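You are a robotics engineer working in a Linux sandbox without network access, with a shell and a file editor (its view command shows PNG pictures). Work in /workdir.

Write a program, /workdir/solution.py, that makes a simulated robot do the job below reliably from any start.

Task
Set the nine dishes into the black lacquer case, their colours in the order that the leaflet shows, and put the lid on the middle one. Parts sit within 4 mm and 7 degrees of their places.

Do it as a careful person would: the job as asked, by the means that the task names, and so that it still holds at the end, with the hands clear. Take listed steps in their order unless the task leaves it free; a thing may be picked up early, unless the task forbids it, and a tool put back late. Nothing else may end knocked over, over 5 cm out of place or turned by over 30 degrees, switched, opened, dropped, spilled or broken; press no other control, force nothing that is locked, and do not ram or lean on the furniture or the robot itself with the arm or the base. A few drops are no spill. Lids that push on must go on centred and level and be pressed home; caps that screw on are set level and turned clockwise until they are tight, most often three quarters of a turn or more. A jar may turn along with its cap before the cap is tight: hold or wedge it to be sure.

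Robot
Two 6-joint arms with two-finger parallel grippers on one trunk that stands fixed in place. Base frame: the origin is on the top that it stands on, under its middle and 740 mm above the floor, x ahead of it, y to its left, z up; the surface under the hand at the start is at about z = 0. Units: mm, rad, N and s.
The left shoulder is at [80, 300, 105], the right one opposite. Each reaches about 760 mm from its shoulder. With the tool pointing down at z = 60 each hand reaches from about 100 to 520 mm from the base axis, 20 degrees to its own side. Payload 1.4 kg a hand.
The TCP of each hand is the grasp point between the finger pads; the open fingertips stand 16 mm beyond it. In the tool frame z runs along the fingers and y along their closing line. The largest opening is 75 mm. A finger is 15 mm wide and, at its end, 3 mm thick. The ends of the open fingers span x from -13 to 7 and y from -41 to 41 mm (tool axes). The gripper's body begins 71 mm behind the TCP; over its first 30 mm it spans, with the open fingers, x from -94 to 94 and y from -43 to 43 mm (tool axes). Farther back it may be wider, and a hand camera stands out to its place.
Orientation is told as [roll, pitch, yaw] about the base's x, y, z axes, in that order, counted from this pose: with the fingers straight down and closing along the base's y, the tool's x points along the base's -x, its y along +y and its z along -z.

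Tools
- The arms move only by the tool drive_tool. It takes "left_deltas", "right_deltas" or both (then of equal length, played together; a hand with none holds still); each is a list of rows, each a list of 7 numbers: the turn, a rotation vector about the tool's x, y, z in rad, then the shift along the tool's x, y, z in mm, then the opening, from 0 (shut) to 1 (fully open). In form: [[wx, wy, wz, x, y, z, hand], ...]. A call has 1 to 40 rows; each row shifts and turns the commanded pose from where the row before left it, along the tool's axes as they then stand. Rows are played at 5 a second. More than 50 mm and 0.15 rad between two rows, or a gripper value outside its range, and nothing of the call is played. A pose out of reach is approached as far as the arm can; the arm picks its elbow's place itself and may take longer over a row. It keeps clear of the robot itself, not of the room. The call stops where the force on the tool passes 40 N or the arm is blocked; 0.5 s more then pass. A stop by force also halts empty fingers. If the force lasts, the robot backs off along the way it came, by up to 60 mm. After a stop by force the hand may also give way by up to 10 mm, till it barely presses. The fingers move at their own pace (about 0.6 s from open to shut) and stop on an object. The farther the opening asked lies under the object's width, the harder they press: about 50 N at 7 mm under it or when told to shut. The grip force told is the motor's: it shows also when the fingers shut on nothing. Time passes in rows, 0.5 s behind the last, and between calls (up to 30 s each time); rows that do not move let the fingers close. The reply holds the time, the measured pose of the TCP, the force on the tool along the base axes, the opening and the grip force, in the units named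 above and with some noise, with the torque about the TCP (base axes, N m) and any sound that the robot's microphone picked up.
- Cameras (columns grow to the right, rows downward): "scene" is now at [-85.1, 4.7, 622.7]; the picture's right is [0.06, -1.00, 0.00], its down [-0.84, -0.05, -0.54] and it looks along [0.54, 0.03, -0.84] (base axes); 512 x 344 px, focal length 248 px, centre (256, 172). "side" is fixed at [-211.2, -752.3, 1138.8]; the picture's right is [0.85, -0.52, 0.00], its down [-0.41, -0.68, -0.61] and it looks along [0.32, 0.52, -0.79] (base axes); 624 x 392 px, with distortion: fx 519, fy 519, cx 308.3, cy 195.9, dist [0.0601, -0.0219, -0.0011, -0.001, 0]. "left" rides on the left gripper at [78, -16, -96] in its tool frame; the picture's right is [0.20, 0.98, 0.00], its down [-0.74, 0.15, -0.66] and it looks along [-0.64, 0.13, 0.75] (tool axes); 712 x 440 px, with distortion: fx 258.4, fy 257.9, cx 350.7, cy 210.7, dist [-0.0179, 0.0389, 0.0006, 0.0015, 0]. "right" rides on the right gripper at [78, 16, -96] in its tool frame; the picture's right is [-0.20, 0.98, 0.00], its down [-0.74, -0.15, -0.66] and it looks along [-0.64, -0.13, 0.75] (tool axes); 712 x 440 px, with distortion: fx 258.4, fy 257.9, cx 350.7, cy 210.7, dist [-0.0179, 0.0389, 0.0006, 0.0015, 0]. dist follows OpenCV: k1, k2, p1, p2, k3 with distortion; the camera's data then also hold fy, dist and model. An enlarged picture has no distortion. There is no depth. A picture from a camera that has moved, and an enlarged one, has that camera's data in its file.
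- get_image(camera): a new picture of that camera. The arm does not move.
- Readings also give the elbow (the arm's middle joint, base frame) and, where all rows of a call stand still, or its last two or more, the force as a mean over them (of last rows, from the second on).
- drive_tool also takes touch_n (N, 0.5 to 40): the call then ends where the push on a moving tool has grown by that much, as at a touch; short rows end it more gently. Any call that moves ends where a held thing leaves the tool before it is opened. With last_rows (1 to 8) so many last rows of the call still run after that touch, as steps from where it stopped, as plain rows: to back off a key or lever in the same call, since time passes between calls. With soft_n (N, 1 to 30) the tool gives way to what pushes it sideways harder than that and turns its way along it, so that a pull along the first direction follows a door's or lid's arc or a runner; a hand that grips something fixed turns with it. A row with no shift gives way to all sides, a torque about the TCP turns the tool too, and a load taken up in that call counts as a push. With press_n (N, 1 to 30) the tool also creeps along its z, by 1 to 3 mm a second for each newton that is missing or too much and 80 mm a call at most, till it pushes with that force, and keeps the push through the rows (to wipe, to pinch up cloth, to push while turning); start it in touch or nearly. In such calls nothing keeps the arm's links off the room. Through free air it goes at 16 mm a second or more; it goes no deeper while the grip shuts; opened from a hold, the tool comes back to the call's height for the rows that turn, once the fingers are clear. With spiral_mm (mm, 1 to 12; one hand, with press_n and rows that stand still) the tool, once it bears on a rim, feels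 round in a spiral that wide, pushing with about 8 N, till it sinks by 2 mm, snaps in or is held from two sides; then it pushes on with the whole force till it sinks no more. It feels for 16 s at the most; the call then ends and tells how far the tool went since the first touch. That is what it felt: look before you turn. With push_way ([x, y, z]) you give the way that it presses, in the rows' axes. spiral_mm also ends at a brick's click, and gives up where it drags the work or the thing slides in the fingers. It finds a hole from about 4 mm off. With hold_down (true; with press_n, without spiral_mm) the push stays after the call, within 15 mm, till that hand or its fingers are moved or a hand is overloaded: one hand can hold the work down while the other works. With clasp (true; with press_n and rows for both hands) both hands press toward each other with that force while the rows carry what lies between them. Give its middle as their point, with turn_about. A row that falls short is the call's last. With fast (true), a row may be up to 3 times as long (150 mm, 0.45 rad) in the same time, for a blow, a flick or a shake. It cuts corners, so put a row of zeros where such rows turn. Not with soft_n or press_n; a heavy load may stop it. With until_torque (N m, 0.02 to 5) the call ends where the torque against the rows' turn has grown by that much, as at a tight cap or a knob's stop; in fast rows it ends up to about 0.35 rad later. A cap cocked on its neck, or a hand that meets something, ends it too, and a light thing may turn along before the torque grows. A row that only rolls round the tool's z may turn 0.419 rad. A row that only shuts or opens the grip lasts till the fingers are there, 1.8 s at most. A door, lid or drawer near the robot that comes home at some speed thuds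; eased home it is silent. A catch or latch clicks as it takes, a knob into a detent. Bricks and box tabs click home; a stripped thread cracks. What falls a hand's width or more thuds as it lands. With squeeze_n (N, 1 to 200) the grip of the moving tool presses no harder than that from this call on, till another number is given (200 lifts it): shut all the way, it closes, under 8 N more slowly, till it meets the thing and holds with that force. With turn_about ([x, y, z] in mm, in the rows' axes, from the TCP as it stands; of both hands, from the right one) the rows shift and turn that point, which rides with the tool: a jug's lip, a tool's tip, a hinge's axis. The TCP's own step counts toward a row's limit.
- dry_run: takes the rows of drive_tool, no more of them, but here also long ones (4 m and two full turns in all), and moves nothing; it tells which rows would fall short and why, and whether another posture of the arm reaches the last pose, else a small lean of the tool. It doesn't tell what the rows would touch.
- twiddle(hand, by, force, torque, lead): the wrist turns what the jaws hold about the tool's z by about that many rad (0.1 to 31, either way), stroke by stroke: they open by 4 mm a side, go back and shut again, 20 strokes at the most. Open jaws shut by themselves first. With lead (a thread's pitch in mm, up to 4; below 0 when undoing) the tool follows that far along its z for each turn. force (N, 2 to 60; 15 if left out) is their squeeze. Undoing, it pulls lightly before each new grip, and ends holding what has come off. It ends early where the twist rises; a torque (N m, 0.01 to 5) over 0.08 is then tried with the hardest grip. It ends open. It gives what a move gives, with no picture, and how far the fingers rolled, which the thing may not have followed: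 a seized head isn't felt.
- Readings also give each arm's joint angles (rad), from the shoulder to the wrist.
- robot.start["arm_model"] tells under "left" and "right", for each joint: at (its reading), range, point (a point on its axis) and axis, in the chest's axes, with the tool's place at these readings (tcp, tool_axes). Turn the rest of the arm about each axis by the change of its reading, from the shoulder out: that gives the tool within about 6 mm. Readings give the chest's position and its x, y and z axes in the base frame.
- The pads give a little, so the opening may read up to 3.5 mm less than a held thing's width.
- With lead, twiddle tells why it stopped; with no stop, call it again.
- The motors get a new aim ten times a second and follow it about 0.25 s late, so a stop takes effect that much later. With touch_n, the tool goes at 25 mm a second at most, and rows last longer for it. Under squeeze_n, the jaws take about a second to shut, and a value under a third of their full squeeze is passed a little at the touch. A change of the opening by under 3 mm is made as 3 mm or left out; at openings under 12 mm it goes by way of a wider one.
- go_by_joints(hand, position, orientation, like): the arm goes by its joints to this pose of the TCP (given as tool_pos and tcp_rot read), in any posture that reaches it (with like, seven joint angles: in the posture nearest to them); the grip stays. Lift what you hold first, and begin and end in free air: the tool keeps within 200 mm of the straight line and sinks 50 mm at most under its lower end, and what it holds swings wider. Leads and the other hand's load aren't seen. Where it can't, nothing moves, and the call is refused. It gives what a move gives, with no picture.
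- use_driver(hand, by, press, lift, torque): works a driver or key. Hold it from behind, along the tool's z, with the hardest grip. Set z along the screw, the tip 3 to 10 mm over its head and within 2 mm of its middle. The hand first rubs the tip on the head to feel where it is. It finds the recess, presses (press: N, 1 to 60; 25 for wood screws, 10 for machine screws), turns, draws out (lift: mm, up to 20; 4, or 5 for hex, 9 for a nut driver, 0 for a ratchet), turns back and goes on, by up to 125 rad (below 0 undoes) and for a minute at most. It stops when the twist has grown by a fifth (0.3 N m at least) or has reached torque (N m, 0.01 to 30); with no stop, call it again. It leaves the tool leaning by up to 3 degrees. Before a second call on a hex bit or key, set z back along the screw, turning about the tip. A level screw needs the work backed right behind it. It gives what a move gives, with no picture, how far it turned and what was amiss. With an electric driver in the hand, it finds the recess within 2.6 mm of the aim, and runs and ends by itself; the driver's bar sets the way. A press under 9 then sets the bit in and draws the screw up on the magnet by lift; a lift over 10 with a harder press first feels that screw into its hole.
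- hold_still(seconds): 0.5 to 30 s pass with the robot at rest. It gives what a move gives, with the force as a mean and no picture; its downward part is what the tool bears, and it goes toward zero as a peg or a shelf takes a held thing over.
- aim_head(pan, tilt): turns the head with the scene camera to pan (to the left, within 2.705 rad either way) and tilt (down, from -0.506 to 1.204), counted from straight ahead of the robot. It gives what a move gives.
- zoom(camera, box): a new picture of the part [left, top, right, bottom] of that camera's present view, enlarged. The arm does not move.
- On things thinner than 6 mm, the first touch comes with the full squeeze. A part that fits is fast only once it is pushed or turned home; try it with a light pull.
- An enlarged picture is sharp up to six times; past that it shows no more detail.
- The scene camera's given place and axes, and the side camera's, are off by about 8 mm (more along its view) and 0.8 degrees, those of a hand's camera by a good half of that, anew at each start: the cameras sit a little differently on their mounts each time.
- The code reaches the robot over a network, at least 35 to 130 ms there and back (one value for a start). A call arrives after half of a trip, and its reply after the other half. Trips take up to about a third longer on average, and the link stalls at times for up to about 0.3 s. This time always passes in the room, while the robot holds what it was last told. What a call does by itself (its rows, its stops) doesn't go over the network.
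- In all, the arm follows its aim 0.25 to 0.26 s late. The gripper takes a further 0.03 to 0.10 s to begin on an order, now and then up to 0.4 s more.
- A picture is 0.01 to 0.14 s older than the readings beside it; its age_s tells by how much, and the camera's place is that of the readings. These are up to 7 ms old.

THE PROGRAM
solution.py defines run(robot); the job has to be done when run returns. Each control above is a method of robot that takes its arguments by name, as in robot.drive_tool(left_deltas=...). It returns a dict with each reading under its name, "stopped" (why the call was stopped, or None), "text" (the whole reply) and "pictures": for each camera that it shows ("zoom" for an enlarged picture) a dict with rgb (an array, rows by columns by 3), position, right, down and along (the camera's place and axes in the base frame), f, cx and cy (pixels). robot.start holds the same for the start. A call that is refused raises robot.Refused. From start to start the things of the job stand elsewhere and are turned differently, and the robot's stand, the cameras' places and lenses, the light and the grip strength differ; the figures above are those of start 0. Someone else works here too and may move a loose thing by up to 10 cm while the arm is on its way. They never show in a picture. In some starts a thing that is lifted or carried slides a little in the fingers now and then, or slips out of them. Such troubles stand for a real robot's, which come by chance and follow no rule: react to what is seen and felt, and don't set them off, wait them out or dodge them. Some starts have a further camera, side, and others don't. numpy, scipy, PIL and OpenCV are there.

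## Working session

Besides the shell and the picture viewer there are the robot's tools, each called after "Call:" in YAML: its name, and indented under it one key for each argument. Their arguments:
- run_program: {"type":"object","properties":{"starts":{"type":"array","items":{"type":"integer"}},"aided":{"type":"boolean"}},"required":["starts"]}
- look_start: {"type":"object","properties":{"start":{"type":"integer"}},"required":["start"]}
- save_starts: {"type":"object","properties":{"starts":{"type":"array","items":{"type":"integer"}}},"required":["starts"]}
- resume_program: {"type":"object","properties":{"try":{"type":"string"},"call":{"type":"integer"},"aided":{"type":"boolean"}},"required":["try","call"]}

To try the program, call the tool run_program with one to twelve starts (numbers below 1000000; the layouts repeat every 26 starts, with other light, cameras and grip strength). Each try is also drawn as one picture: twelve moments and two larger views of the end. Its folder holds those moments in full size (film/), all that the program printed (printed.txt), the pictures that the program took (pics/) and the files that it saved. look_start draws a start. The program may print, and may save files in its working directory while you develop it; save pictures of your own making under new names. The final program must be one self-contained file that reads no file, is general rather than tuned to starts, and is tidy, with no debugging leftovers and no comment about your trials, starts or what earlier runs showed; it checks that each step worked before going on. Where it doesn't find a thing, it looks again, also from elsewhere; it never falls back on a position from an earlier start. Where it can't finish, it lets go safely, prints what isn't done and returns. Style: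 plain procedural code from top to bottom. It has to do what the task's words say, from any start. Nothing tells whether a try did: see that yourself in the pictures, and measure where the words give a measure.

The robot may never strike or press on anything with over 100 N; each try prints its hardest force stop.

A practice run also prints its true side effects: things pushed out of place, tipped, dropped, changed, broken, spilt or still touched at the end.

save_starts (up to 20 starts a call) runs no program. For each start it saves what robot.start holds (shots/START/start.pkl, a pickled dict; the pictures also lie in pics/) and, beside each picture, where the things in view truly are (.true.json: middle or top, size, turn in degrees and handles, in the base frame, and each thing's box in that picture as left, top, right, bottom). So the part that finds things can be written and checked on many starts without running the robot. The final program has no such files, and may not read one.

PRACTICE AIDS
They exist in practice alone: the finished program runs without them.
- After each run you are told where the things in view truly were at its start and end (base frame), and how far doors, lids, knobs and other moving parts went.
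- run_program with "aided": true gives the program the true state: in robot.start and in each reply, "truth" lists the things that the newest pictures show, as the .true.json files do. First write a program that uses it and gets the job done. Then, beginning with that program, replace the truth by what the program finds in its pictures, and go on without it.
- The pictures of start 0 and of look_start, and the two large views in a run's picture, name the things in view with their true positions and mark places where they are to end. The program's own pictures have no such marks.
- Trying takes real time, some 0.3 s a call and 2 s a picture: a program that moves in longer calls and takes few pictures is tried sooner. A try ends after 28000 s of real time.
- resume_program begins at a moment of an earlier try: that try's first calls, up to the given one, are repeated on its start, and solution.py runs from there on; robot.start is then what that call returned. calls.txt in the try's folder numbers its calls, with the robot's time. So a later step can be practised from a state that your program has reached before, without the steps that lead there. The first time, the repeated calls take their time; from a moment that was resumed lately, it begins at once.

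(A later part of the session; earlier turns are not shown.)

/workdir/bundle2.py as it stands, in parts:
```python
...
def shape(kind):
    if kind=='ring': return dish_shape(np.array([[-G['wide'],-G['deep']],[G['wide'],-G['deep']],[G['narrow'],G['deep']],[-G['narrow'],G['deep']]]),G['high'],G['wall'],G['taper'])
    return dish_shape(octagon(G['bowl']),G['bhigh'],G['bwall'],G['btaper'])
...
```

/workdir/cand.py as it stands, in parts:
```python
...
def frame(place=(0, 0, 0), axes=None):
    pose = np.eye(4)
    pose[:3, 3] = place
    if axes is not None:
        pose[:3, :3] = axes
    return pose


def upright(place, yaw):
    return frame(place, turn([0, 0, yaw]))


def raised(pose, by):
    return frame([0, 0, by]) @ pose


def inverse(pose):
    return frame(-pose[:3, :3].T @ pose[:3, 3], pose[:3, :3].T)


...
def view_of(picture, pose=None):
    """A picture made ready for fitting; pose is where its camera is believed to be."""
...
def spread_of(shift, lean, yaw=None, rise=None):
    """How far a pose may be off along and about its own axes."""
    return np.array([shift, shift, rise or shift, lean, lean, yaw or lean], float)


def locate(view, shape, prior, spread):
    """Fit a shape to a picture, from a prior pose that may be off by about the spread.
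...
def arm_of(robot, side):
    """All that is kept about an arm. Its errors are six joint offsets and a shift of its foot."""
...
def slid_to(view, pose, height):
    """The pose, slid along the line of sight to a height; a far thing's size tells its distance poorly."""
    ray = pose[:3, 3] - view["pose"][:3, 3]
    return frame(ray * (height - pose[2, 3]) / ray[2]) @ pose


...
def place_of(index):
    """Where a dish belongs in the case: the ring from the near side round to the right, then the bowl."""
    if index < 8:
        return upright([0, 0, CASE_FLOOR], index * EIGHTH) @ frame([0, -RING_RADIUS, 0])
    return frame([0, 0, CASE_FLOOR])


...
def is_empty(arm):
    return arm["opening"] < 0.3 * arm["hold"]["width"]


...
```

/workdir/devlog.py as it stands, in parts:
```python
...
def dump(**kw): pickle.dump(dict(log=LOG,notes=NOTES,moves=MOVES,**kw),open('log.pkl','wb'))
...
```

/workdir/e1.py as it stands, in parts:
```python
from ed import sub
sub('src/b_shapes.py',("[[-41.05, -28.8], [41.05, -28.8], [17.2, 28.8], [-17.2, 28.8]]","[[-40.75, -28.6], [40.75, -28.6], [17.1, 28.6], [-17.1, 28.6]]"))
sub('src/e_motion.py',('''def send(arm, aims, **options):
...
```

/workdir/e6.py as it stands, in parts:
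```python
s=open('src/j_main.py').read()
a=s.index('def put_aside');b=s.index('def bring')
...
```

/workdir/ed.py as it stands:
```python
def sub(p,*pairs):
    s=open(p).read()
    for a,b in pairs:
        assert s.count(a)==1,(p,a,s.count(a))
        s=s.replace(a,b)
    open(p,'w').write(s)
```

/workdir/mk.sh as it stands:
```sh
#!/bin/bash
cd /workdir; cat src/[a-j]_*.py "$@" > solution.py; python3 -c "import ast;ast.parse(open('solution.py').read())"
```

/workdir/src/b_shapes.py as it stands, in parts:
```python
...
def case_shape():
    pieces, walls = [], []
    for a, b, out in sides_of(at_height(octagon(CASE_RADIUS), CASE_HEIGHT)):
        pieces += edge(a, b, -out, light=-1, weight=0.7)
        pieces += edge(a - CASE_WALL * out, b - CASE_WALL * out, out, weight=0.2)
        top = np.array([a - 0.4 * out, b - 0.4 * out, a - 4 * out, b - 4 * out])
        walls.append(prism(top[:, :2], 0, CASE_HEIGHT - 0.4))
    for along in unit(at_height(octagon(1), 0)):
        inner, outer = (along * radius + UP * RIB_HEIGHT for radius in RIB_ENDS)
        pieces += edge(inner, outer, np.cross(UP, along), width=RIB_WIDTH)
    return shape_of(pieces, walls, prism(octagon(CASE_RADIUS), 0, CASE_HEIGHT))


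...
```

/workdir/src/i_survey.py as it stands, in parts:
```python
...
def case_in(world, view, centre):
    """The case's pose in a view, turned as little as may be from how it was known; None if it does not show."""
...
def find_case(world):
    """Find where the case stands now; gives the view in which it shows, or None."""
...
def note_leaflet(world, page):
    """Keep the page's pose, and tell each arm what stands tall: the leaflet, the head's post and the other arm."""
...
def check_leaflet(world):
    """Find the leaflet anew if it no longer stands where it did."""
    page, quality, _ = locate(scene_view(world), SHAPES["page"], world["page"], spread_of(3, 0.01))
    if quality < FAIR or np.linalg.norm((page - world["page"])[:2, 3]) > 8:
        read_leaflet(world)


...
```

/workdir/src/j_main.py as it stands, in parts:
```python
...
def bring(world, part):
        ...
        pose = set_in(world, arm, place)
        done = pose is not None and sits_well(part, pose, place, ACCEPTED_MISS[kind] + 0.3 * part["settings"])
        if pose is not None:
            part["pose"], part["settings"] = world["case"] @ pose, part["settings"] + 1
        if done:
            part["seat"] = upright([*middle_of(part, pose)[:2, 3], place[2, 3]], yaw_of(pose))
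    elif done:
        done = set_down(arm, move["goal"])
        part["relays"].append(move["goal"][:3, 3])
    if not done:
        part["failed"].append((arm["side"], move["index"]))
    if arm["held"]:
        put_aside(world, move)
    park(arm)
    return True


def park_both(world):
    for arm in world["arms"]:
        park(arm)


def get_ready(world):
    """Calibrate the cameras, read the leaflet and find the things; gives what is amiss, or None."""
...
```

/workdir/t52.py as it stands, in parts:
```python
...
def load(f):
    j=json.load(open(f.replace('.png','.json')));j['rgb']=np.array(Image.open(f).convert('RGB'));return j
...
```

View /workdir/m1.png

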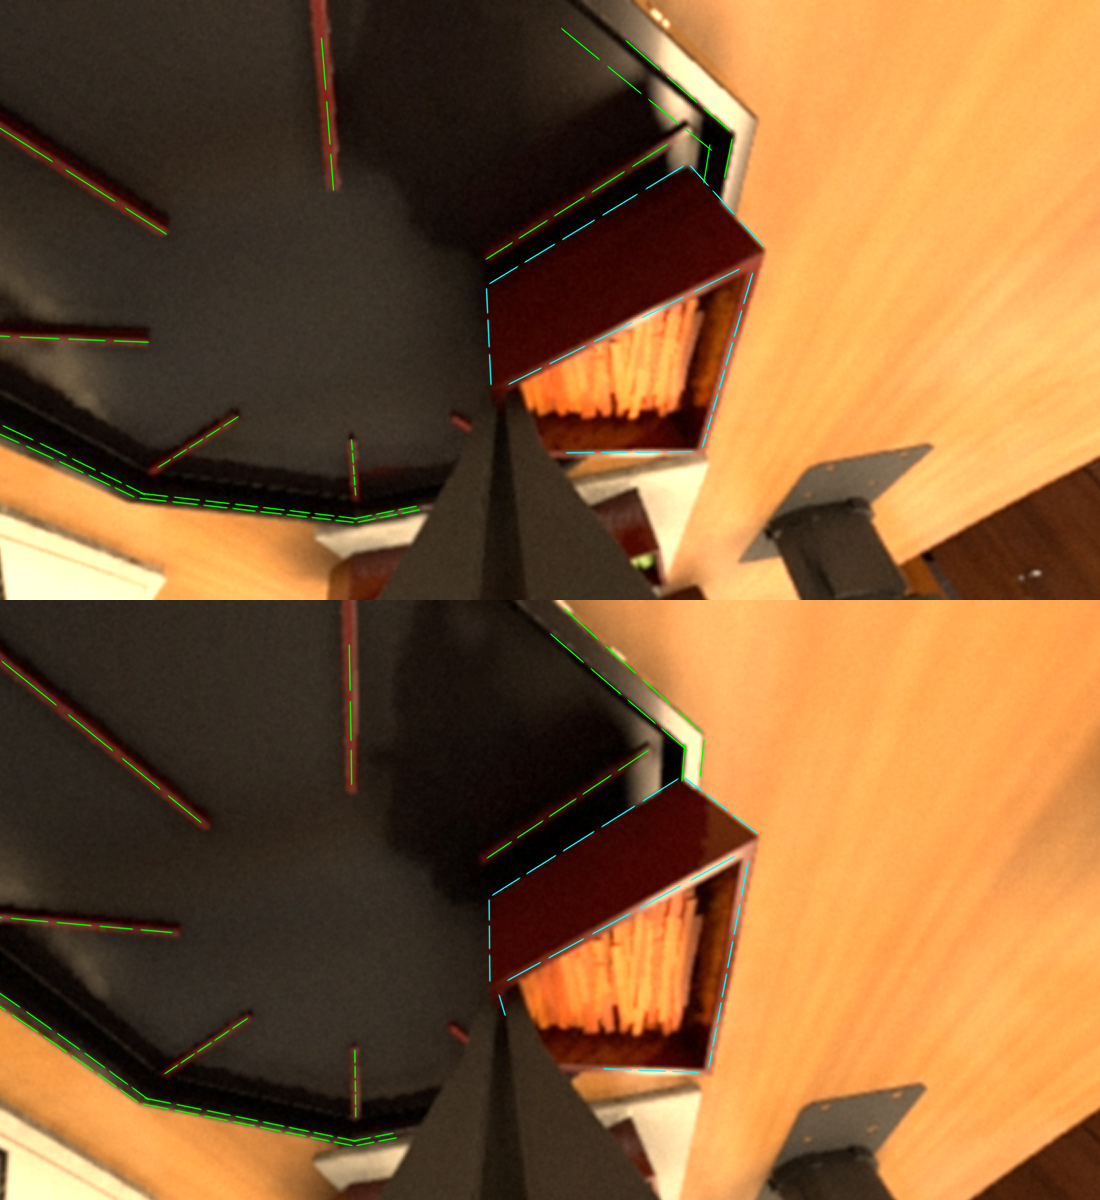

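```bash
cd /workdir && ls runs/*/log.pkl | wc -l; du -ch runs/*/log.pkl | tail -1; ls runs/*/log.pkl | sed 's/_start.*//' | uniq -c; grep -H "left .* FAILED" runs/*/log.txt | cut -c1-140; nproc; free -g | head -2
```

```text
37
4.7G	total
      2 runs/006
      4 runs/007
      3 runs/008
      2 runs/009
      6 runs/018
      8 runs/019
      4 runs/021
      4 runs/022
      4 runs/026
runs/015_start104/log.txt:698 L609  left mushroom dish FAILED T [-50.1, 125.9, 0.0] tilt 0 yaw -1
runs/016_start120/log.txt:595 L532  left pepper dish FAILED T [1.9, 1.7, 20.0] tilt 1 yaw -0
runs/016_start125/log.txt:787 L611  left egg white dish FAILED T [3.3, 0.3, 8.0] tilt 0 yaw 1
runs/018_start131/log.txt:450 L431  left egg white dish FAILED T [1.2, -1.1, 8.0] tilt 3 yaw 0
runs/018_start137/log.txt:860 L682  left wheat wrap dish FAILED T [-203.0, 50.0, 63.0] tilt 1 yaw 12
runs/018_start146/log.txt:617 L497  left mushroom dish FAILED T [18.8, 47.8, 64.0] tilt 0 yaw 9
runs/019_start132/log.txt:179 L217  left cucumber dish FAILED T [0.4, -0.3, 7.0] tilt 0 yaw 0
runs/019_start132/log.txt:438 L367  left beef dish FAILED T [-281.2, -100.8, 65.0] tilt 1 yaw -2
runs/019_start144/log.txt:440 L388  left egg white dish FAILED T [2.3, 1.0, 4.0] tilt 2 yaw -1
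runs/019_start144/log.txt:762 L643  left mushroom dish FAILED T [0.3, 1.0, 15.0] tilt 1 yaw -1
runs/019_start152/log.txt:645 L492  left mushroom dish FAILED T [140.0, 529.4, 67.0] tilt 0 yaw -20
runs/021_start183/log.txt:266 L245  left beef dish FAILED T [-287.4, -124.0, 66.0] tilt 0 yaw 5
runs/026_start216/log.txt:262 L363  left carrot dish FAILED T [-4.2, 3.1, 3.0] tilt 0 yaw 0
runs/026_start216/log.txt:381 L466  left carrot dish FAILED T [-5.3, 1.1, 14.0] tilt 1 yaw 0
2
               total        used        free      shared  buff/cache   available
Mem:               3           0           3           0           0           3
```

```bash
cd /workdir && cat > t57.py <<'E'
import os,sys;os.environ['OMP_NUM_THREADS']='1';os.environ['OPENBLAS_NUM_THREADS']='1'
import pickle,glob,re,numpy as np,cv2
cv2.setNumThreads(1)
import cand as S
from multiprocessing import Pool
NAMES=['carrot dish','cucumber dish','egg yolk dish','beef dish','egg white dish','pepper dish','mushroom dish','radish dish','wheat wrap dish','inlaid lid']
def extract(run):
    """looks into the case as compact records"""
    L=pickle.load(open(run+'/log.pkl','rb'))['log'];out=[];i=None;first=True
    for line in open(run+'/log.txt'):
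        m=re.match(r'\d+ L\d+ find (.*?) (True|False)',line)
        if m: i=NAMES.index(m.group(1));first=True
        m=re.match(r'\d+ L(\d+)    at (\[.*?\]) .* T (\[.*?\])',line)
        if m:
            n=int(m.group(1));c=L[n-3];k=n-3
            if L[n-4]['pic'] is c['pic'] or np.array_equal(L[n-4]['pic']['rgb'],c['pic']['rgb']): k=n-4
            near,far=L[n-2]['r'],L[n-1]['r'];d=far if far[1]>near[1]+.15 or near[1]<.4 else near
            out.append(dict(i=i,first=first,n=n,pic=c['pic'],pose=c['pose'],blocks=c['blocks'],shape=c['shape'],prior=L[k]['prior'],res=c['r'][0],dish=d[0],T=eval(m.group(3)),est=eval(m.group(2))))
            first=False
    for o in out: o['pic']=o['pic']|{'rgb':cv2.imencode('.png',o['pic']['rgb'])[1]}
    pickle.dump(out,open('looks/'+os.path.basename(run)+'.pkl','wb'));return run,len(out)
if __name__=='__main__':
    os.makedirs('looks',exist_ok=True)
    for r in sorted(glob.glob('runs/01[89]*')+glob.glob('runs/02[126]*')):
        if os.path.exists(r+'/log.pkl'): print(extract(r),end=' ',flush=True)
E
python3 t57.py; cat > t58.py <<'E'
from t57 import *
def variant(shape,name):
    e={k:v.copy() for k,v in shape['edges'].items()}
    inner=np.isclose(e['weight'],.2);outer=np.isclose(e['weight'],.7)&(e['light']==-1)
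    if name[0] is not None: e['weight'][inner]=name[0]
    if name[1] is not None: e['light'][outer]=name[1]
    return shape|{'edges':e}
VARS=eval(sys.argv[1]) if len(sys.argv)>1 else []
def one(f):
    rows=[]
    looks=pickle.load(open(f,'rb'));corr={}
    for o in looks:
        v=S.view_of(o['pic']|{'rgb':cv2.imdecode(o['pic']['rgb'],1)},o['pose']);v['blocks']=o['blocks'];row=[]
        for name in VARS:
            if o['first']: corr[name]=np.eye(4)
            sp=[S.spread_of(6,.03),S.spread_of(14,.07)] if o['first'] else [S.spread_of(1.5,.012),S.spread_of(5,.03)]
            sh=variant(o['shape'],name)
            for s in sp:
                r,q,_=S.locate(v,sh,o['prior']@corr[name],s)
                if q>.47+.014*s[0]: break
            corr[name]=S.inverse(o['res'])@r
            rel=S.inverse(S.raised(S.place_of(o['i']),41*(o['i']==9)))@S.inverse(r)@o['dish']
            row.append([*(rel[:3,3]-o['T']),q])
        rows.append((os.path.basename(f)[:-4],o['i'],o['n'],o['est'][2],row))
    return rows
if __name__=='__main__':
    R=sum(Pool(2).map(one,sorted(glob.glob('looks/*.pkl')),1),[]);pickle.dump((VARS,R),open('t58.pkl','wb'))
    E=np.array([r[4] for r in R]);low=np.array([r[3]<25 for r in R])
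    for k,name in enumerate(VARS):
        for tag,sel in(('low',low),('high',~low)):
            e=np.linalg.norm(E[sel,k,:3],axis=1);l=np.linalg.norm(E[sel,k,:2],axis=1)
            print(name,tag,sel.sum(),'3d p50,90,99',np.percentile(e,[50,90,99]).round(2),'lat',np.percentile(l,[50,90,99]).round(2),'>4:',(e>4).sum(),'q',np.percentile(E[sel,k,3],[1,10,50]).round(2))
E
time python3 t58.py "[(None,None),(.45,None),(.7,None),(.45,0)]"
```

```text
('runs/018_start124', 68) ('runs/018_start131', 122) ('runs/018_start137', 74) ('runs/018_start146', 33) ('runs/018_start148', 72) ('runs/018_start151', 77) ('runs/019_start132', 92) ('runs/019_start135', 67) ('runs/019_start143', 70) ('runs/019_start144', 123) ('runs/019_start146', 60) ('runs/019_start147', 78) ('runs/019_start152', 69) ('runs/019_start153', 66) ('runs/021_start169', 52) ('runs/021_start175', 58) ('runs/021_start178', 72) ('runs/021_start183', 78) ('runs/022_start178', 88) ('runs/022_start190', 75) ('runs/022_start194', 90) ('runs/022_start197', 77) ('runs/026_start211', 72) ('runs/026_start214', 61) ('runs/026_start216', 127) ('runs/026_start225', 71) (None, None) low 1292 3d p50,90,99 [1.18 2.75 6.63] lat [0.98 2.2  5.27] >4: 56 q [0.72 0.78 0.87]
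(None, None) high 700 3d p50,90,99 [1.26 2.41 7.29] lat [0.91 1.94 4.87] >4: 16 q [0.73 0.83 0.92]
(0.45, None) low 1292 3d p50,90,99 [1.13 2.43 5.41] lat [0.94 2.01 4.41] >4: 24 q [0.72 0.79 0.88]
(0.45, None) high 700 3d p50,90,99 [1.23 2.29 3.88] lat [0.9  1.88 3.  ] >4: 7 q [0.74 0.85 0.93]
(0.7, None) low 1292 3d p50,90,99 [1.11 2.33 4.07] lat [0.92 1.92 3.22] >4: 14 q [0.72 0.79 0.88]
(0.7, None) high 700 3d p50,90,99 [1.23 2.29 3.59] lat [0.89 1.86 2.75] >4: 4 q [0.74 0.86 0.93]
(0.45, 0) low 1292 3d p50,90,99 [1.13 2.38 4.11] lat [0.92 1.94 3.34] >4: 16 q [0.72 0.79 0.88]
(0.45, 0) high 700 3d p50,90,99 [1.23 2.28 3.57] lat [0.89 1.83 2.78] >4: 3 q [0.74 0.85 0.93]
real	5m22.870s
user	10m24.729s
sys	0m0.703s
```

```bash
cd /workdir && time python3 t58.py "[(.5,0),(.7,0),(1.0,None),(.7,None)]"; python3 - <<'E'
import pickle,numpy as np,collections
V,R=pickle.load(open('/workdir/t58.pkl','rb'))
for k in (1,3):
    c=collections.defaultdict(list)
    for r in R:
        e=np.linalg.norm(r[4][k][:3])
        if e>3.5 and r[3]<25: c[r[0],r[1]].append(round(e,1))
    print(V[k]);[print('  ',a,[float(x) for x in b]) for a,b in c.items()]
E
```

```text
(0.5, 0) low 1292 3d p50,90,99 [1.12 2.4  4.18] lat [0.92 1.95 3.47] >4: 18 q [0.72 0.79 0.88]
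(0.5, 0) high 700 3d p50,90,99 [1.22 2.27 3.57] lat [0.89 1.83 2.87] >4: 4 q [0.74 0.85 0.93]
(0.7, 0) low 1292 3d p50,90,99 [1.11 2.37 4.14] lat [0.91 1.9  3.35] >4: 18 q [0.72 0.79 0.89]
(0.7, 0) high 700 3d p50,90,99 [1.23 2.26 3.55] lat [0.89 1.84 2.75] >4: 4 q [0.74 0.86 0.93]
(1.0, None) low 1292 3d p50,90,99 [1.1  2.37 4.11] lat [0.9  1.91 3.23] >4: 18 q [0.72 0.8  0.89]
(1.0, None) high 700 3d p50,90,99 [1.22 2.29 3.54] lat [0.89 1.84 2.69] >4: 4 q [0.74 0.86 0.94]
(0.7, None) low 1292 3d p50,90,99 [1.11 2.33 4.07] lat [0.92 1.92 3.22] >4: 14 q [0.72 0.79 0.88]
(0.7, None) high 700 3d p50,90,99 [1.23 2.29 3.59] lat [0.89 1.86 2.75] >4: 4 q [0.74 0.86 0.93]
(0.7, 0)
   ('018_start131', 0) [3.8, 3.7, 3.8, 3.9, 3.7, 3.5, 3.6]
   ('018_start131', 6) [3.5, 5.6, 5.6, 5.5, 5.9, 5.5, 4.0]
   ('018_start131', 7) [4.3, 3.5, 4.6]
   ('018_start151', 6) [3.6]
   ('019_start132', 4) [5.0, 5.2, 4.3]
   ('019_start143', 6) [3.9]
   ('019_start144', 6) [5.2, 3.6, 4.1, 3.7, 3.8, 3.8, 5.9]
   ('019_start147', 7) [3.5, 3.6]
   ('021_start183', 6) [4.1, 3.9]
   ('022_start197', 7) [4.1, 4.2, 4.1]
   ('026_start211', 6) [3.9]
   ('026_start211', 7) [3.7]
(0.7, None)
   ('018_start131', 0) [3.8, 3.7, 3.8, 3.9, 3.7, 3.5, 3.6]
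   ('018_start131', 6) [3.5, 5.7, 6.4, 6.0, 5.5, 5.2, 4.0]
   ('018_start131', 7) [4.3, 3.6, 4.6]
   ('018_start151', 6) [3.6]
   ('019_start132', 4) [3.5]
   ('019_start143', 6) [3.9]
   ('019_start144', 6) [5.3, 3.6, 4.1, 3.8, 6.0]
   ('019_start147', 7) [3.5, 3.6]
   ('021_start183', 6) [4.1, 3.9]
   ('022_start197', 7) [4.1, 4.2, 4.1]
   ('026_start211', 6) [3.9]
   ('026_start211', 7) [3.7]
real	4m44.501s
user	9m18.732s
sys	0m1.054s
```

```bash
cd /workdir && cat > t59.py <<'E'
from t57 import *
def variant(shape,w):
    e={k:v.copy() for k,v in shape['edges'].items()};e['weight'][np.isclose(e['weight'],.2)]=w
    return shape|{'edges':e}
def one(run):
    L=pickle.load(open(run+'/log.pkl','rb'))['log'];rows=[];last=None;cnt=0
    for e in L:
        sh=e['shape']
        if isinstance(sh,str) or not np.isclose(sh['edges']['weight'],.2).any() or e['pose'][2,3]<450: continue
        if not np.allclose(e['spread'],S.spread_of(3,.02,.03,6)) or e['pic'] is last: continue
        last=e['pic'];T={t['name']:t for t in e['truth'] or []}.get('lacquer case')
        if T is None: continue
        v=S.view_of(e['pic'],e['pose']);row=[];cnt+=1
        for w in(.2,.7):
            s=variant(sh,w);r,q,_=S.locate(v,s,e['prior'],e['spread'])
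            d=np.linalg.norm(S.slid_to(v,r,0)[:2,3]-T['centre'][:2]);found=np.nan
            if cnt%3==0:
                S.filled_case=lambda world:s
                c=S.case_in({'case':e['prior']},v,e['prior'][:3,3]*[1,1,0]+[40,-30,0])
                found=99 if c is None else np.linalg.norm(S.slid_to(v,c,0)[:2,3]-T['centre'][:2])
            row.append([d,r[2,3],q,found])
        if row[0][2]>.7: rows.append(row)
    return rows
if __name__=='__main__':
    runs=[os.path.dirname(f) for f in sorted(glob.glob('runs/019*/log.pkl')+glob.glob('runs/02[126]*/log.pkl'))]
    R=np.array(sum(Pool(2).map(one,runs,1),[]))
    for k in(0,1):
        f=R[:,k,3];f=f[~np.isnan(f)]
        print(len(R),'xy',np.percentile(R[:,k,0],[50,90,100]).round(2),'z',np.percentile(R[:,k,1],[0,10,50,90,100]).round(1),'q',np.percentile(R[:,k,2],[0,10,50]).round(2),'search',len(f),np.percentile(f,[50,90,100]).round(1))
    print('dz',np.percentile(R[:,1,1]-R[:,0,1],[0,10,50,90,100]).round(2))
E
time python3 t59.py
```

```text
295 xy [1.94 2.62 3.64] z [-0.5  0.4  1.5  3.2 14.2] q [0.71 0.93 0.98] search 98 [2.  2.7 3.1]
295 xy [1.95 2.61 3.13] z [-1.4  0.3  1.3  3.1 13.7] q [0.76 0.94 0.98] search 98 [2.  2.7 3.1]
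dz [-4.31 -0.37 -0.05  0.11  6.39]
real	3m52.356s
user	7m31.605s
sys	0m7.233s
```

```bash
cd /workdir && python3 - <<'E'
from ed import sub
sub('src/b_shapes.py',("out, weight=0.2)","out, weight=0.7)"))
sub('src/j_main.py',('''        part["relays"].append(move["goal"][:3, 3])
''','''        if not is_empty(arm):
            part["relays"].append(move["goal"][:3, 3])
'''))
E
for r in 026_start216 026_start225; do grep -n -A14 "find wheat" runs/$r/log.txt | cut -c1-150 | tail -16; done
python3 - <<'E'
import pickle,numpy as np,collections
np.set_printoptions(suppress=True,precision=1,linewidth=200)
V,R=pickle.load(open('/workdir/t58.pkl','rb'))
for i in range(10):
    c=collections.defaultdict(list)
    for r in R:
        if r[1]==i and r[3]<12: c[r[0]].append(r[4][3][:3])
    E=np.array([np.mean(v,0) for v in c.values()])
    print(i,len(E),'mean',E.mean(0),'sd',E.std(0),'max',np.abs(E).max(0))
E
```

```text
236:1098 L1135 find wheat wrap dish True [346.89, 224.08, 7.0] [2.0, 1.0, -1.0]
237-1098 L1135  move ('left', 3, 0.3)
238-1120 L1140  take True 2.3 [0.06, -0.43, 0.78, -0.29, -0.01, 0.04]
239-1124 L1143    at [-0.1, 1.6, 65.3, 0.5, -0.2, -0.2] 1.8 q 0.91 0.87 T [-1.1, -3.0, 66.0] tilt 1 yaw -1
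240-1127 L1146    at [-0.1, 2.6, 44.2, 0.5, -0.3, -0.5] 2.9 q 0.88 0.86 T [-1.1, -3.0, 45.0] tilt 1 yaw -1
241-1128 L1149    at [1.1, 0.3, 43.0, 0.3, -0.3, -0.2] 1.2 q 0.86 0.85 T [-2.0, -1.0, 44.0] tilt 1 yaw -1
242-1130 L1152    at [1.4, -0.5, 22.0, 0.3, 0.2, 0.2] 1.6 q 0.85 0.83 T [-3.0, 0.1, 23.0] tilt 1 yaw 0
243-1132 L1155    at [1.2, 0.0, 4.9, 0.3, -0.2, 0.4] 1.4 q 0.86 0.79 T [-3.0, -0.9, 6.0] tilt 1 yaw 0
244-1134 L1158    at [0.9, -0.7, -0.7, -0.2, -0.2, 0.0] 1.1 q 0.85 0.75 T [-3.0, 0.1, 0.0] tilt 0 yaw -1
245-1139 L1160  left wheat wrap dish [1.2, 0.4, -0.0, 0.2, 0.4, -0.4] T [-3.0, 0.1, 0.0] tilt 0 yaw -1
246-1153 L1161 leafq 0.96 [0.04, 0.02, 0.1] [552.0, -39.0, 133.0]
247-1153 L1162 case True [292.12, 21.58, 0.0] -89.5 0.96
248-1153 L1168 find inlaid lid True [335.86, -212.84, 7.0] [2.0, -1.0, -1.0]
249-1153 L1168  move ('right', 4, 0.28)
250-1179 L1176  take True 16.5 [0.22, 0.23, 1.03, 0.18, 0.11, -0.1]
135:742 L597 find wheat wrap dish True [384.74, 290.93, 7.0] [2.0, 3.0, -1.0]
136-742 L597  move ('left', 3, 0.3)
137-765 L602  take True 2.3 [-0.56, -0.4, 1.27, -0.71, 0.03, -0.3]
138-769 L605    at [1.2, 3.3, 58.6, 1.0, 0.9, 0.1] 3.6 q 0.95 0.9 T [-2.3, -2.8, 60.0] tilt 1 yaw -0
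139-771 L608    at [-0.5, 3.3, 45.2, 0.9, 0.2, -0.2] 3.4 q 0.95 0.9 T [-0.3, -3.0, 46.0] tilt 1 yaw -0
140-772 L611    at [-0.1, 2.5, 44.1, 0.7, 0.1, 0.1] 2.6 q 0.94 0.89 T [-0.2, -2.0, 45.0] tilt 1 yaw -0
141-774 L614    at [0.1, 1.4, 21.6, 0.3, -0.1, -0.1] 1.5 q 0.94 0.84 T [-1.1, -0.9, 22.0] tilt 1 yaw -0
142-776 L617    at [-0.2, 1.4, 7.3, 0.4, -0.3, -0.3] 1.6 q 0.94 0.84 T [-1.1, -0.9, 8.0] tilt 1 yaw -0
143-778 L620    at [1.9, 1.5, 4.2, 0.3, -0.6, -0.2] 2.6 q 0.91 0.81 T [-3.2, -1.7, 5.0] tilt 1 yaw -0
144-779 L623    at [-0.6, -1.0, 6.7, -0.1, 0.1, -0.1] 1.3 q 0.93 0.81 T [-0.9, 1.1, 8.0] tilt 1 yaw -0
145-781 L626    at [0.7, -0.4, -0.3, -0.2, 0.1, 0.1] 0.9 q 0.92 0.77 T [-2.0, 0.2, 0.0] tilt 1 yaw -0
146-786 L628  left wheat wrap dish [1.1, -0.1, -0.6, -0.1, 0.2, -0.0] T [-1.9, 1.2, 0.0] tilt 0 yaw -0
147-800 L629 leafq 0.96 [-1.19, -0.33, 0.14] [564.0, 131.0, 133.0]
148-800 L630 case True [324.82, 77.27, 0.0] -84.75 0.99
149-800 L636 find inlaid lid True [373.81, -155.17, 7.0] [1.0, -0.0, -1.0]
0 26 mean [ 0.3 -0.5  0.3] sd [0.7 0.5 0.5] max [1.7 1.9 2.2]
1 26 mean [-0.1 -0.5 -0. ] sd [0.8 0.4 0.4] max [1.8 1.6 0.7]
2 26 mean [-0.4 -0.3  0.2] sd [1.1 0.6 0.4] max [2.5 1.4 1.2]
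3 26 mean [-0.3  0.1  0.1] sd [0.8 0.5 0.4] max [1.8 1.1 1.1]
4 26 mean [-0.4  0.2  0.3] sd [0.8 0.4 0.5] max [2.1 1.1 1.2]
5 26 mean [0.1 0.1 0.2] sd [0.7 0.3 0.4] max [2.3 0.7 1.1]
6 25 mean [1.  0.1 0.7] sd [1.  0.5 0.6] max [3.1 1.3 2. ]
7 25 mean [ 0.5 -0.1  0.4] sd [0.8 0.6 0.7] max [2.8 1.2 2.3]
8 25 mean [ 0.7 -0.4 -0.5] sd [0.6 0.4 0.5] max [1.7 1.2 1.7]
9 25 mean [-0.1  0.  -0.3] sd [0.5 0.5 0.4] max [1.1 1.2 1.5]
```

```bash
cd /workdir && for r in 026_start216 026_start225; do grep -A12 "find inlaid" runs/$r/log.txt | cut -c1-150 | grep -v "^.* END"; done; python3 - <<'E'
import glob,re,numpy as np
np.set_printoptions(suppress=True,precision=1,linewidth=200)
rows=[]
for f in sorted(glob.glob('/workdir/runs/01[6-9]*/log.txt')+glob.glob('/workdir/runs/02*/log.txt')):
    t=open(f).read()
    a=re.findall(r'left wheat wrap dish \[.*?\] T (\[.*?\])',t);b=re.findall(r'END wheat wrap dish T (\[.*?\])',t);c=re.findall(r'END inlaid lid T (\[.*?\])',t)
    if a and b and c and abs(eval(c[0])[0])<20: rows.append(eval(a[-1])[:2]+eval(b[0])[:2]+eval(c[0])[:2])
R=np.array(rows);print(len(R))
for k,n in enumerate(('bowl left','bowl end','lid end')):
    e=np.linalg.norm(R[:,2*k:2*k+2],axis=1);print(n,R[:,2*k:2*k+2].mean(0),R[:,2*k:2*k+2].std(0),np.sort(e)[-8:])
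print(np.sort(np.linalg.norm(R[:,2:4]-R[:,:2],axis=1))[-10:])
E
```

```text
1153 L1168 find inlaid lid True [335.86, -212.84, 7.0] [2.0, -1.0, -1.0]
1153 L1168  move ('right', 4, 0.28)
1179 L1176  take True 16.5 [0.22, 0.23, 1.03, 0.18, 0.11, -0.1]
1184 L1179    at [1.7, -2.1, 23.9, -0.9, -0.7, -0.4] 3.0 q 0.75 0.81 T [-2.0, 2.0, 24.0] tilt 1 yaw -1
1186 L1182    at [-0.3, 1.1, 11.1, 0.3, 0.3, 0.4] 1.5 q 0.77 0.78 T [-2.0, -2.0, 11.0] tilt 1 yaw -1
1187 L1185    at [-0.1, 0.4, 11.1, 0.2, 0.4, 0.3] 0.7 q 0.78 0.77 T [-2.0, -1.0, 11.0] tilt 1 yaw -1
1189 L1188    at [0.1, 0.4, 0.7, 0.3, -0.4, -0.0] 0.4 q 0.79 0.79 T [-2.0, -1.0, 0.0] tilt 0 yaw -1
1195 L1190  left inlaid lid [-0.0, 0.3, 0.2, 0.9, 0.0, -0.2] T [-2.0, -1.0, 0.0] tilt 0 yaw -1
1213 L1191 leafq 0.96 [0.04, 0.09, 0.1] [552.0, -39.0, 133.0]
1213 L1192 case True [292.19, 21.5, 0.0] -89.5 0.88
800 L636 find inlaid lid True [373.81, -155.17, 7.0] [1.0, -0.0, -1.0]
800 L636  move ('right', 4, 0.28)
825 L642  take True 16.2 [2.24, 0.19, 2.11, -0.04, 0.61, -0.21]
830 L645    at [1.7, 4.0, 27.8, 2.0, -2.6, -0.3] 4.6 q 0.77 0.93 T [-4.2, -1.6, 28.0] tilt 4 yaw 0
832 L648    at [0.5, 0.4, 14.3, 0.6, -0.4, 0.5] 1.0 q 0.81 0.84 T [-2.0, 0.2, 14.0] tilt 0 yaw 0
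834 L651    at [0.8, -0.2, -0.4, 0.3, -0.2, 0.0] 0.9 q 0.83 0.85 T [-2.0, 0.2, 0.0] tilt 0 yaw 0
840 L653  left inlaid lid [0.6, 1.9, -0.7, 0.2, 0.3, -0.9] T [-3.1, -0.7, 0.0] tilt 0 yaw -1
865 L654 leafq 0.96 [-1.14, -0.33, 0.11] [564.0, 131.0, 133.0]
865 L655 case True [324.8, 77.34, 0.0] -84.74 0.91
30
bowl left [-0.8  0.1] [1.  0.9] [2.  2.  2.2 2.2 2.2 2.3 3.  3.2]
bowl end [-0.8 -0. ] [1.2 0.9] [2.  2.  2.2 2.2 2.2 3.1 3.2 3.2]
lid end [-0.6 -0.5] [1.2 1.1] [2.2 2.2 2.2 2.3 3.  3.1 3.2 3.2]
[0.  0.  0.  1.  1.  1.  1.  1.  2.  2.2]
```

```bash
cd /workdir && cat > diag.py <<'E'


def run(robot):
    world = {"robot": robot, "arms": [arm_of(robot, side) for side in ("left", "right")], "parts": [],
             "mount": np.eye(4), "case": upright([310, 0, 0], -np.pi / 2)}
    print(get_ready(world))
    park_both(world)
    true = world["page"]
    print("first", true[:3, 3].round(1))
    for shift in ([0, 0, 0], [0, 100, 0], [-60, -60, 0], [15, 0, 0], [0, -20, 0]):
        note_leaflet(world, frame(shift) @ true)
        check_leaflet(world)
        find_case(world)
        print(shift, (world["page"] - true)[:3, 3].round(1), world["case"][:3, 3].round(1))
E
./mk.sh diag.py
```

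```text
(no output)
```

Call:
run_program:
  starts: [3,6]
  aided: true

```text
start 3: the program ran to its end; ended at 48 s after 52 calls; force stops 0; side effects: none; picture: runs/027_start3/film.png
truly, at the start (base frame, mm): lacquer case middle [269.0, 8.0, 9.0], turned -90.0 degrees; carrot dish middle [218.0, -185.0, 26.0], turned -96.0 degrees; cucumber dish middle [220.0, 202.0, 26.0], turned -85.0 degrees; egg yolk dish middle [191.0, 487.0, 24.0], turned 166.0 degrees; beef dish middle [218.0, -295.0, 26.0], turned 86.0 degrees; egg white dish middle [337.0, -333.0, 26.0], turned 107.0 degrees; pepper dish middle [225.0, 312.0, 26.0], turned 92.0 degrees; mushroom dish middle [197.0, -442.0, 26.0], turned 83.0 degrees; radish dish middle [379.0, 385.0, 26.0], turned -48.0 degrees; wheat wrap dish middle [338.0, 200.0, 32.0], turned -171.0 degrees; inlaid lid middle [323.0, -205.0, 24.0], turned -102.0 degrees; dish board middle [272.0, 310.0, 4.0], turned -93.0 degrees; dish board middle [265.0, -295.0, 4.0], turned -90.0 degrees; nine dishes leaflet middle [524.0, 35.0, 133.0], turned -95.0 degrees
truly, at the end (base frame, mm): lacquer case middle [269.0, 8.0, 9.0], turned -90.0 degrees; carrot dish middle [218.0, -185.0, 26.0], turned -96.0 degrees; cucumber dish middle [220.0, 202.0, 26.0], turned -85.0 degrees; egg yolk dish middle [191.0, 487.0, 24.0], turned 166.0 degrees; beef dish middle [218.0, -295.0, 26.0], turned 86.0 degrees; egg white dish middle [337.0, -333.0, 26.0], turned 107.0 degrees; pepper dish middle [225.0, 312.0, 26.0], turned 92.0 degrees; mushroom dish middle [197.0, -442.0, 26.0], turned 83.0 degrees; radish dish middle [379.0, 385.0, 26.0], turned -48.0 degrees; wheat wrap dish middle [338.0, 200.0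, 32.0], turned -171.0 degrees; inlaid lid middle [323.0, -205.0, 24.0], turned -102.0 degrees; dish board middle [272.0, 310.0, 4.0], turned -93.0 degrees
None
first [421.8  44.7  19. ]
[0, 0, 0] [0. 0. 0.] [271.   8.   0.]
[0, 100, 0] [ 0. -0. -0.] [271.   8.   0.]
[-60, -60, 0] [-0.1 -0.   0. ] [271.   8.   0.]
[15, 0, 0] [-0.   0.  -0.1] [271.   8.   0.]
[0, -20, 0] [ 0.  0. -0.] [271.   8.   0.]

start 6: the program ran to its end; ended at 47 s after 52 calls; force stops 0; side effects: none; picture: runs/027_start6/film.png
truly, at the start (base frame, mm): lacquer case middle [264.0, 57.0, 9.0], turned -98.0 degrees; carrot dish middle [154.0, -144.0, 26.0], turned -121.0 degrees; cucumber dish middle [231.0, 267.0, 26.0], turned -83.0 degrees; egg yolk dish middle [270.0, 525.0, 26.0], turned 4.0 degrees; beef dish middle [224.0, -259.0, 26.0], turned 90.0 degrees; egg white dish middle [326.0, -301.0, 26.0], turned 104.0 degrees; pepper dish middle [234.0, 377.0, 26.0], turned 94.0 degrees; mushroom dish middle [227.0, -354.0, 26.0], turned -163.0 degrees; radish dish middle [334.0, 425.0, 26.0], turned 84.0 degrees; wheat wrap dish middle [336.0, 284.0, 32.0], turned -81.0 degrees; inlaid lid middle [322.0, -161.0, 24.0], turned -98.0 degrees; nine dishes leaflet middle [518.0, 172.0, 133.0], turned -93.0 degrees; dish board middle [271.0, -255.0, 4.0], turned -86.0 degrees; dish board middle [281.0, 376.0, 4.0], turned -91.0 degrees
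truly, at the end (base frame, mm): lacquer case middle [264.0, 57.0, 9.0], turned -98.0 degrees; carrot dish middle [154.0, -144.0, 26.0], turned -121.0 degrees; cucumber dish middle [231.0, 267.0, 26.0], turned -83.0 degrees; egg yolk dish middle [270.0, 525.0, 26.0], turned 4.0 degrees; beef dish middle [224.0, -259.0, 26.0], turned 90.0 degrees; egg white dish middle [326.0, -301.0, 26.0], turned 104.0 degrees; pepper dish middle [234.0, 377.0, 26.0], turned 94.0 degrees; mushroom dish middle [227.0, -354.0, 26.0], turned -163.0 degrees; radish dish middle [334.0, 425.0, 26.0], turned 84.0 degrees; wheat wrap dish middle [336.0, 284.0, 32.0], turned -81.0 degrees; inlaid lid middle [322.0, -161.0, 24.0], turned -98.0 degrees; dish board middle [281.0, 376.0, 4.0], turned -91.0 degrees
None
first [417.7 178.3  14.6]
[0, 0, 0] [0. 0. 0.] [264.9  57.2   0. ]
[0, 100, 0] [-0.1 -0.   0. ] [264.9  57.2   0. ]
[-60, -60, 0] [-0.1 -0.   0. ] [264.9  57.2   0. ]
[15, 0, 0] [-0.1 -0.   0. ] [264.9  57.2   0. ]
[0, -20, 0] [ 0.  0. -0.] [264.9  57.2   0. ]
```

```bash
cd /workdir && ./mk.sh && cp solution.py final_v3.py && cp solution.py cand.py && md5sum solution.py && awk 'length>120' solution.py; python3 -m pyflakes solution.py 2>&1 | head; diff final_v2.py solution.py | head -170; df -h . | tail -1
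```

```text
6836bbcf0fddce6bd7323ab15077a077  solution.py
python3.13: No module named pyflakes
163c163
<         pieces += edge(a - CASE_WALL * out, b - CASE_WALL * out, out, weight=0.2)
---
>         pieces += edge(a - CASE_WALL * out, b - CASE_WALL * out, out, weight=0.7)
540c540
< INNER_RADIUS, CARRY_HEIGHT = 260.0, 72.0
---
> INNER_RADIUS, CARRY_HEIGHT, BERTH = 260.0, 72.0, 8.0
543a544
> OPEN_FINGERS = fingers_shape(75)["hull"]
581c582,588
< def clearance(arm, tools):
---
> def outline_of(part=None, grip=None):
>     """The corners of the hand, of its open fingers and of a part that it holds, in the tool frame."""
>     load = [carry(inverse(grip), SHAPES[part["kind"]]["hull"])] if part else []
>     return np.concatenate([HAND_CORNERS, OPEN_FINGERS, *load])
> 
> 
> def clearance(arm, tools, outline=HAND_CORNERS):
583c590
<     corners = HAND_CORNERS @ np.swapaxes(tools[..., :3, :3], -1, -2) + tools[..., None, :3, 3]
---
>     corners = outline @ np.swapaxes(tools[..., :3, :3], -1, -2) + tools[..., None, :3, 3]
692a700
>     sweep = np.clip(abs(bearings[1] - bearings[0]), 1e-6, 2.6)
697d704
<         sweep = bearings[1] - bearings[0] + 1e-9
699,700c706
<         radius = max(min(radius, chord), min(radius, INNER_RADIUS)) if abs(sweep) < 3 else radius
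<         radius += bulge * np.sin(np.pi * share)
---
>         radius = min(radius, max(chord, INNER_RADIUS)) + bulge * np.sin(np.pi * share)
706c712
< def best_way(arm, start, goal):
---
> def best_way(arm, start, goal, outline):
710,711c716,718
<         poses = way_across(arm, start, goal, np.linspace(0, 1, 17), bulge)
<         room = min(clearance(arm, poses).min(), 500 * (leeway(arm["chain"], readings_for(arm, poses)).min() + 0.04), 20)
---
>         poses = way_across(arm, start, goal, np.linspace(0, 1, 49), bulge)
>         play = leeway(arm["chain"], readings_for(arm, poses[::3])).min()
>         room = min(clearance(arm, poses, outline).min(), 500 * (play + 0.04), 20)
717c724
<     """Raise the tool and move it across to another raised pose; tells whether it got there."""
---
>     """Raise the tool and move it across to another raised pose, if a way is free; tells whether it got there."""
720,721c727,728
<     start = tool_of(arm)
<     bulge = best_way(arm, start, goal)[1]
---
>     start, outline = tool_of(arm), outline_of(arm["held"], arm["grip"])
>     bulge = best_way(arm, start, goal, outline)[1]
725,726c732,735
<     path = readings_for(arm, way_across(arm, start, goal, eased(length, 24.0 if arm["held"] else 34.0), bulge))
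<     return leeway(arm["chain"], path).min() > -0.05 and follow(arm, path)
---
>     poses = way_across(arm, start, goal, eased(length, 24.0 if arm["held"] else 34.0), bulge)
>     path, gaps = readings_for(arm, poses), clearance(arm, poses, outline)
>     free = gaps.min() > min(BERTH, gaps[0]) - 4 and leeway(arm["chain"], path).min() > -0.05
>     return free and follow(arm, path)
730c739
<     """Whether a dry run finds the way across and down to a tool pose free, also a little nearer to the arm's foot."""
---
>     """Whether the way across and down to a tool pose is free, also a little nearer to the arm's foot."""
733,735c742,744
<     way = way_across(arm, start, high, np.linspace(0.1, 1, 10), best_way(arm, start, high)[1])
<     path = readings_for(arm, np.r_[way, [low]])
<     if np.isnan(path).any():
---
>     room, bulge = best_way(arm, start, high, outline_of())
>     path = readings_for(arm, np.r_[way_across(arm, start, high, np.linspace(0.1, 1, 10), bulge), [low]])
>     if room < BERTH or np.isnan(path).any():
948c957
< def best_move(world, part, starts, goals, room=8):
---
> def best_move(world, part, starts, goals, room=BERTH):
960c969
<         if (best_way(arm, *(carried(end) @ grip for end in ends))[0] > room
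---
>         if (best_way(arm, *(carried(end) @ grip for end in ends), outline_of(part, grip))[0] > room
980c989
<             if move and best_move(world, part, twins(kind, move["goal"]), goals, 16):
---
>             if move and best_move(world, part, twins(kind, move["goal"]), goals, 2 * BERTH):
1333a1343,1352
> def note_leaflet(world, page):
>     """Keep the page's pose, and tell each arm what stands tall: the leaflet, the head's post and the other arm."""
>     corners = carry(page, SHAPES["page"]["hull"])
>     world["page"] = page
>     world["leaflet"] = planes_of(np.r_[corners, corners[:2] + LEAFLET_DEPTH * unit(page[:3, 1] * [1, 1, 0])])
>     for arm, other in zip(world["arms"], world["arms"][::-1]):
>         feet = (octagon(45) + [30, 0], octagon(55) + other["chain"]["points"][0, :2])
>         arm["obstacles"] = [world["leaflet"]] + [planes_of(prism(foot, 0, 400)) for foot in feet]
> 
> 
1335,1338c1354,1357
<     """The colours that the leaflet shows round the ring, or None. It also notes the room that the leaflet takes."""
<     for index, aim in enumerate(HEAD_AIMS):
<         if index:
<             aim_head(world, *aim)
---
>     """The colours that the leaflet shows round the ring, or None. It also notes where the leaflet stands."""
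>     tints = None
>     for aim in HEAD_AIMS:
>         aim_head(world, *aim)
1343a1363
>         note_leaflet(world, page)
1345,1353c1365,1376
<         if figure is None:
<             continue
<         tints = figure_tints(close_view(world, carry(page, [*figure[:2], 0]), 120), page, figure)
<         corners = carry(page, SHAPES["page"]["hull"])
<         world["leaflet"] = planes_of(np.r_[corners, corners[:2] + LEAFLET_DEPTH * unit(page[:3, 1] * [1, 1, 0])])
<         if index:
<             aim_head(world, *HEAD_AIMS[0])
<         return tints
<     return None
---
>         if figure is not None:
>             tints = figure_tints(close_view(world, carry(page, [*figure[:2], 0]), 120), page, figure)
>             break
>     aim_head(world, *HEAD_AIMS[0])
>     return tints
> 
> 
> def check_leaflet(world):
>     """Find the leaflet anew if it no longer stands where it did."""
>     page, quality, _ = locate(scene_view(world), SHAPES["page"], world["page"], spread_of(3, 0.01))
>     if quality < FAIR or np.linalg.norm((page - world["page"])[:2, 3]) > 8:
>         read_leaflet(world)
1475c1498,1499
<         part["relays"].append(move["goal"][:3, 3])
---
>         if not is_empty(arm):
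>             part["relays"].append(move["goal"][:3, 3])
1501,1503d1524
<     for arm, other in zip(world["arms"], world["arms"][::-1]):
<         feet = (octagon(45) + [30, 0], octagon(55) + other["chain"]["points"][0, :2])
<         arm["obstacles"] = [world["leaflet"]] + [planes_of(prism(foot, 0, 400)) for foot in feet]
1520a1542
>         check_leaflet(world)
/dev/vda        252G   14G   69G  17% /
```

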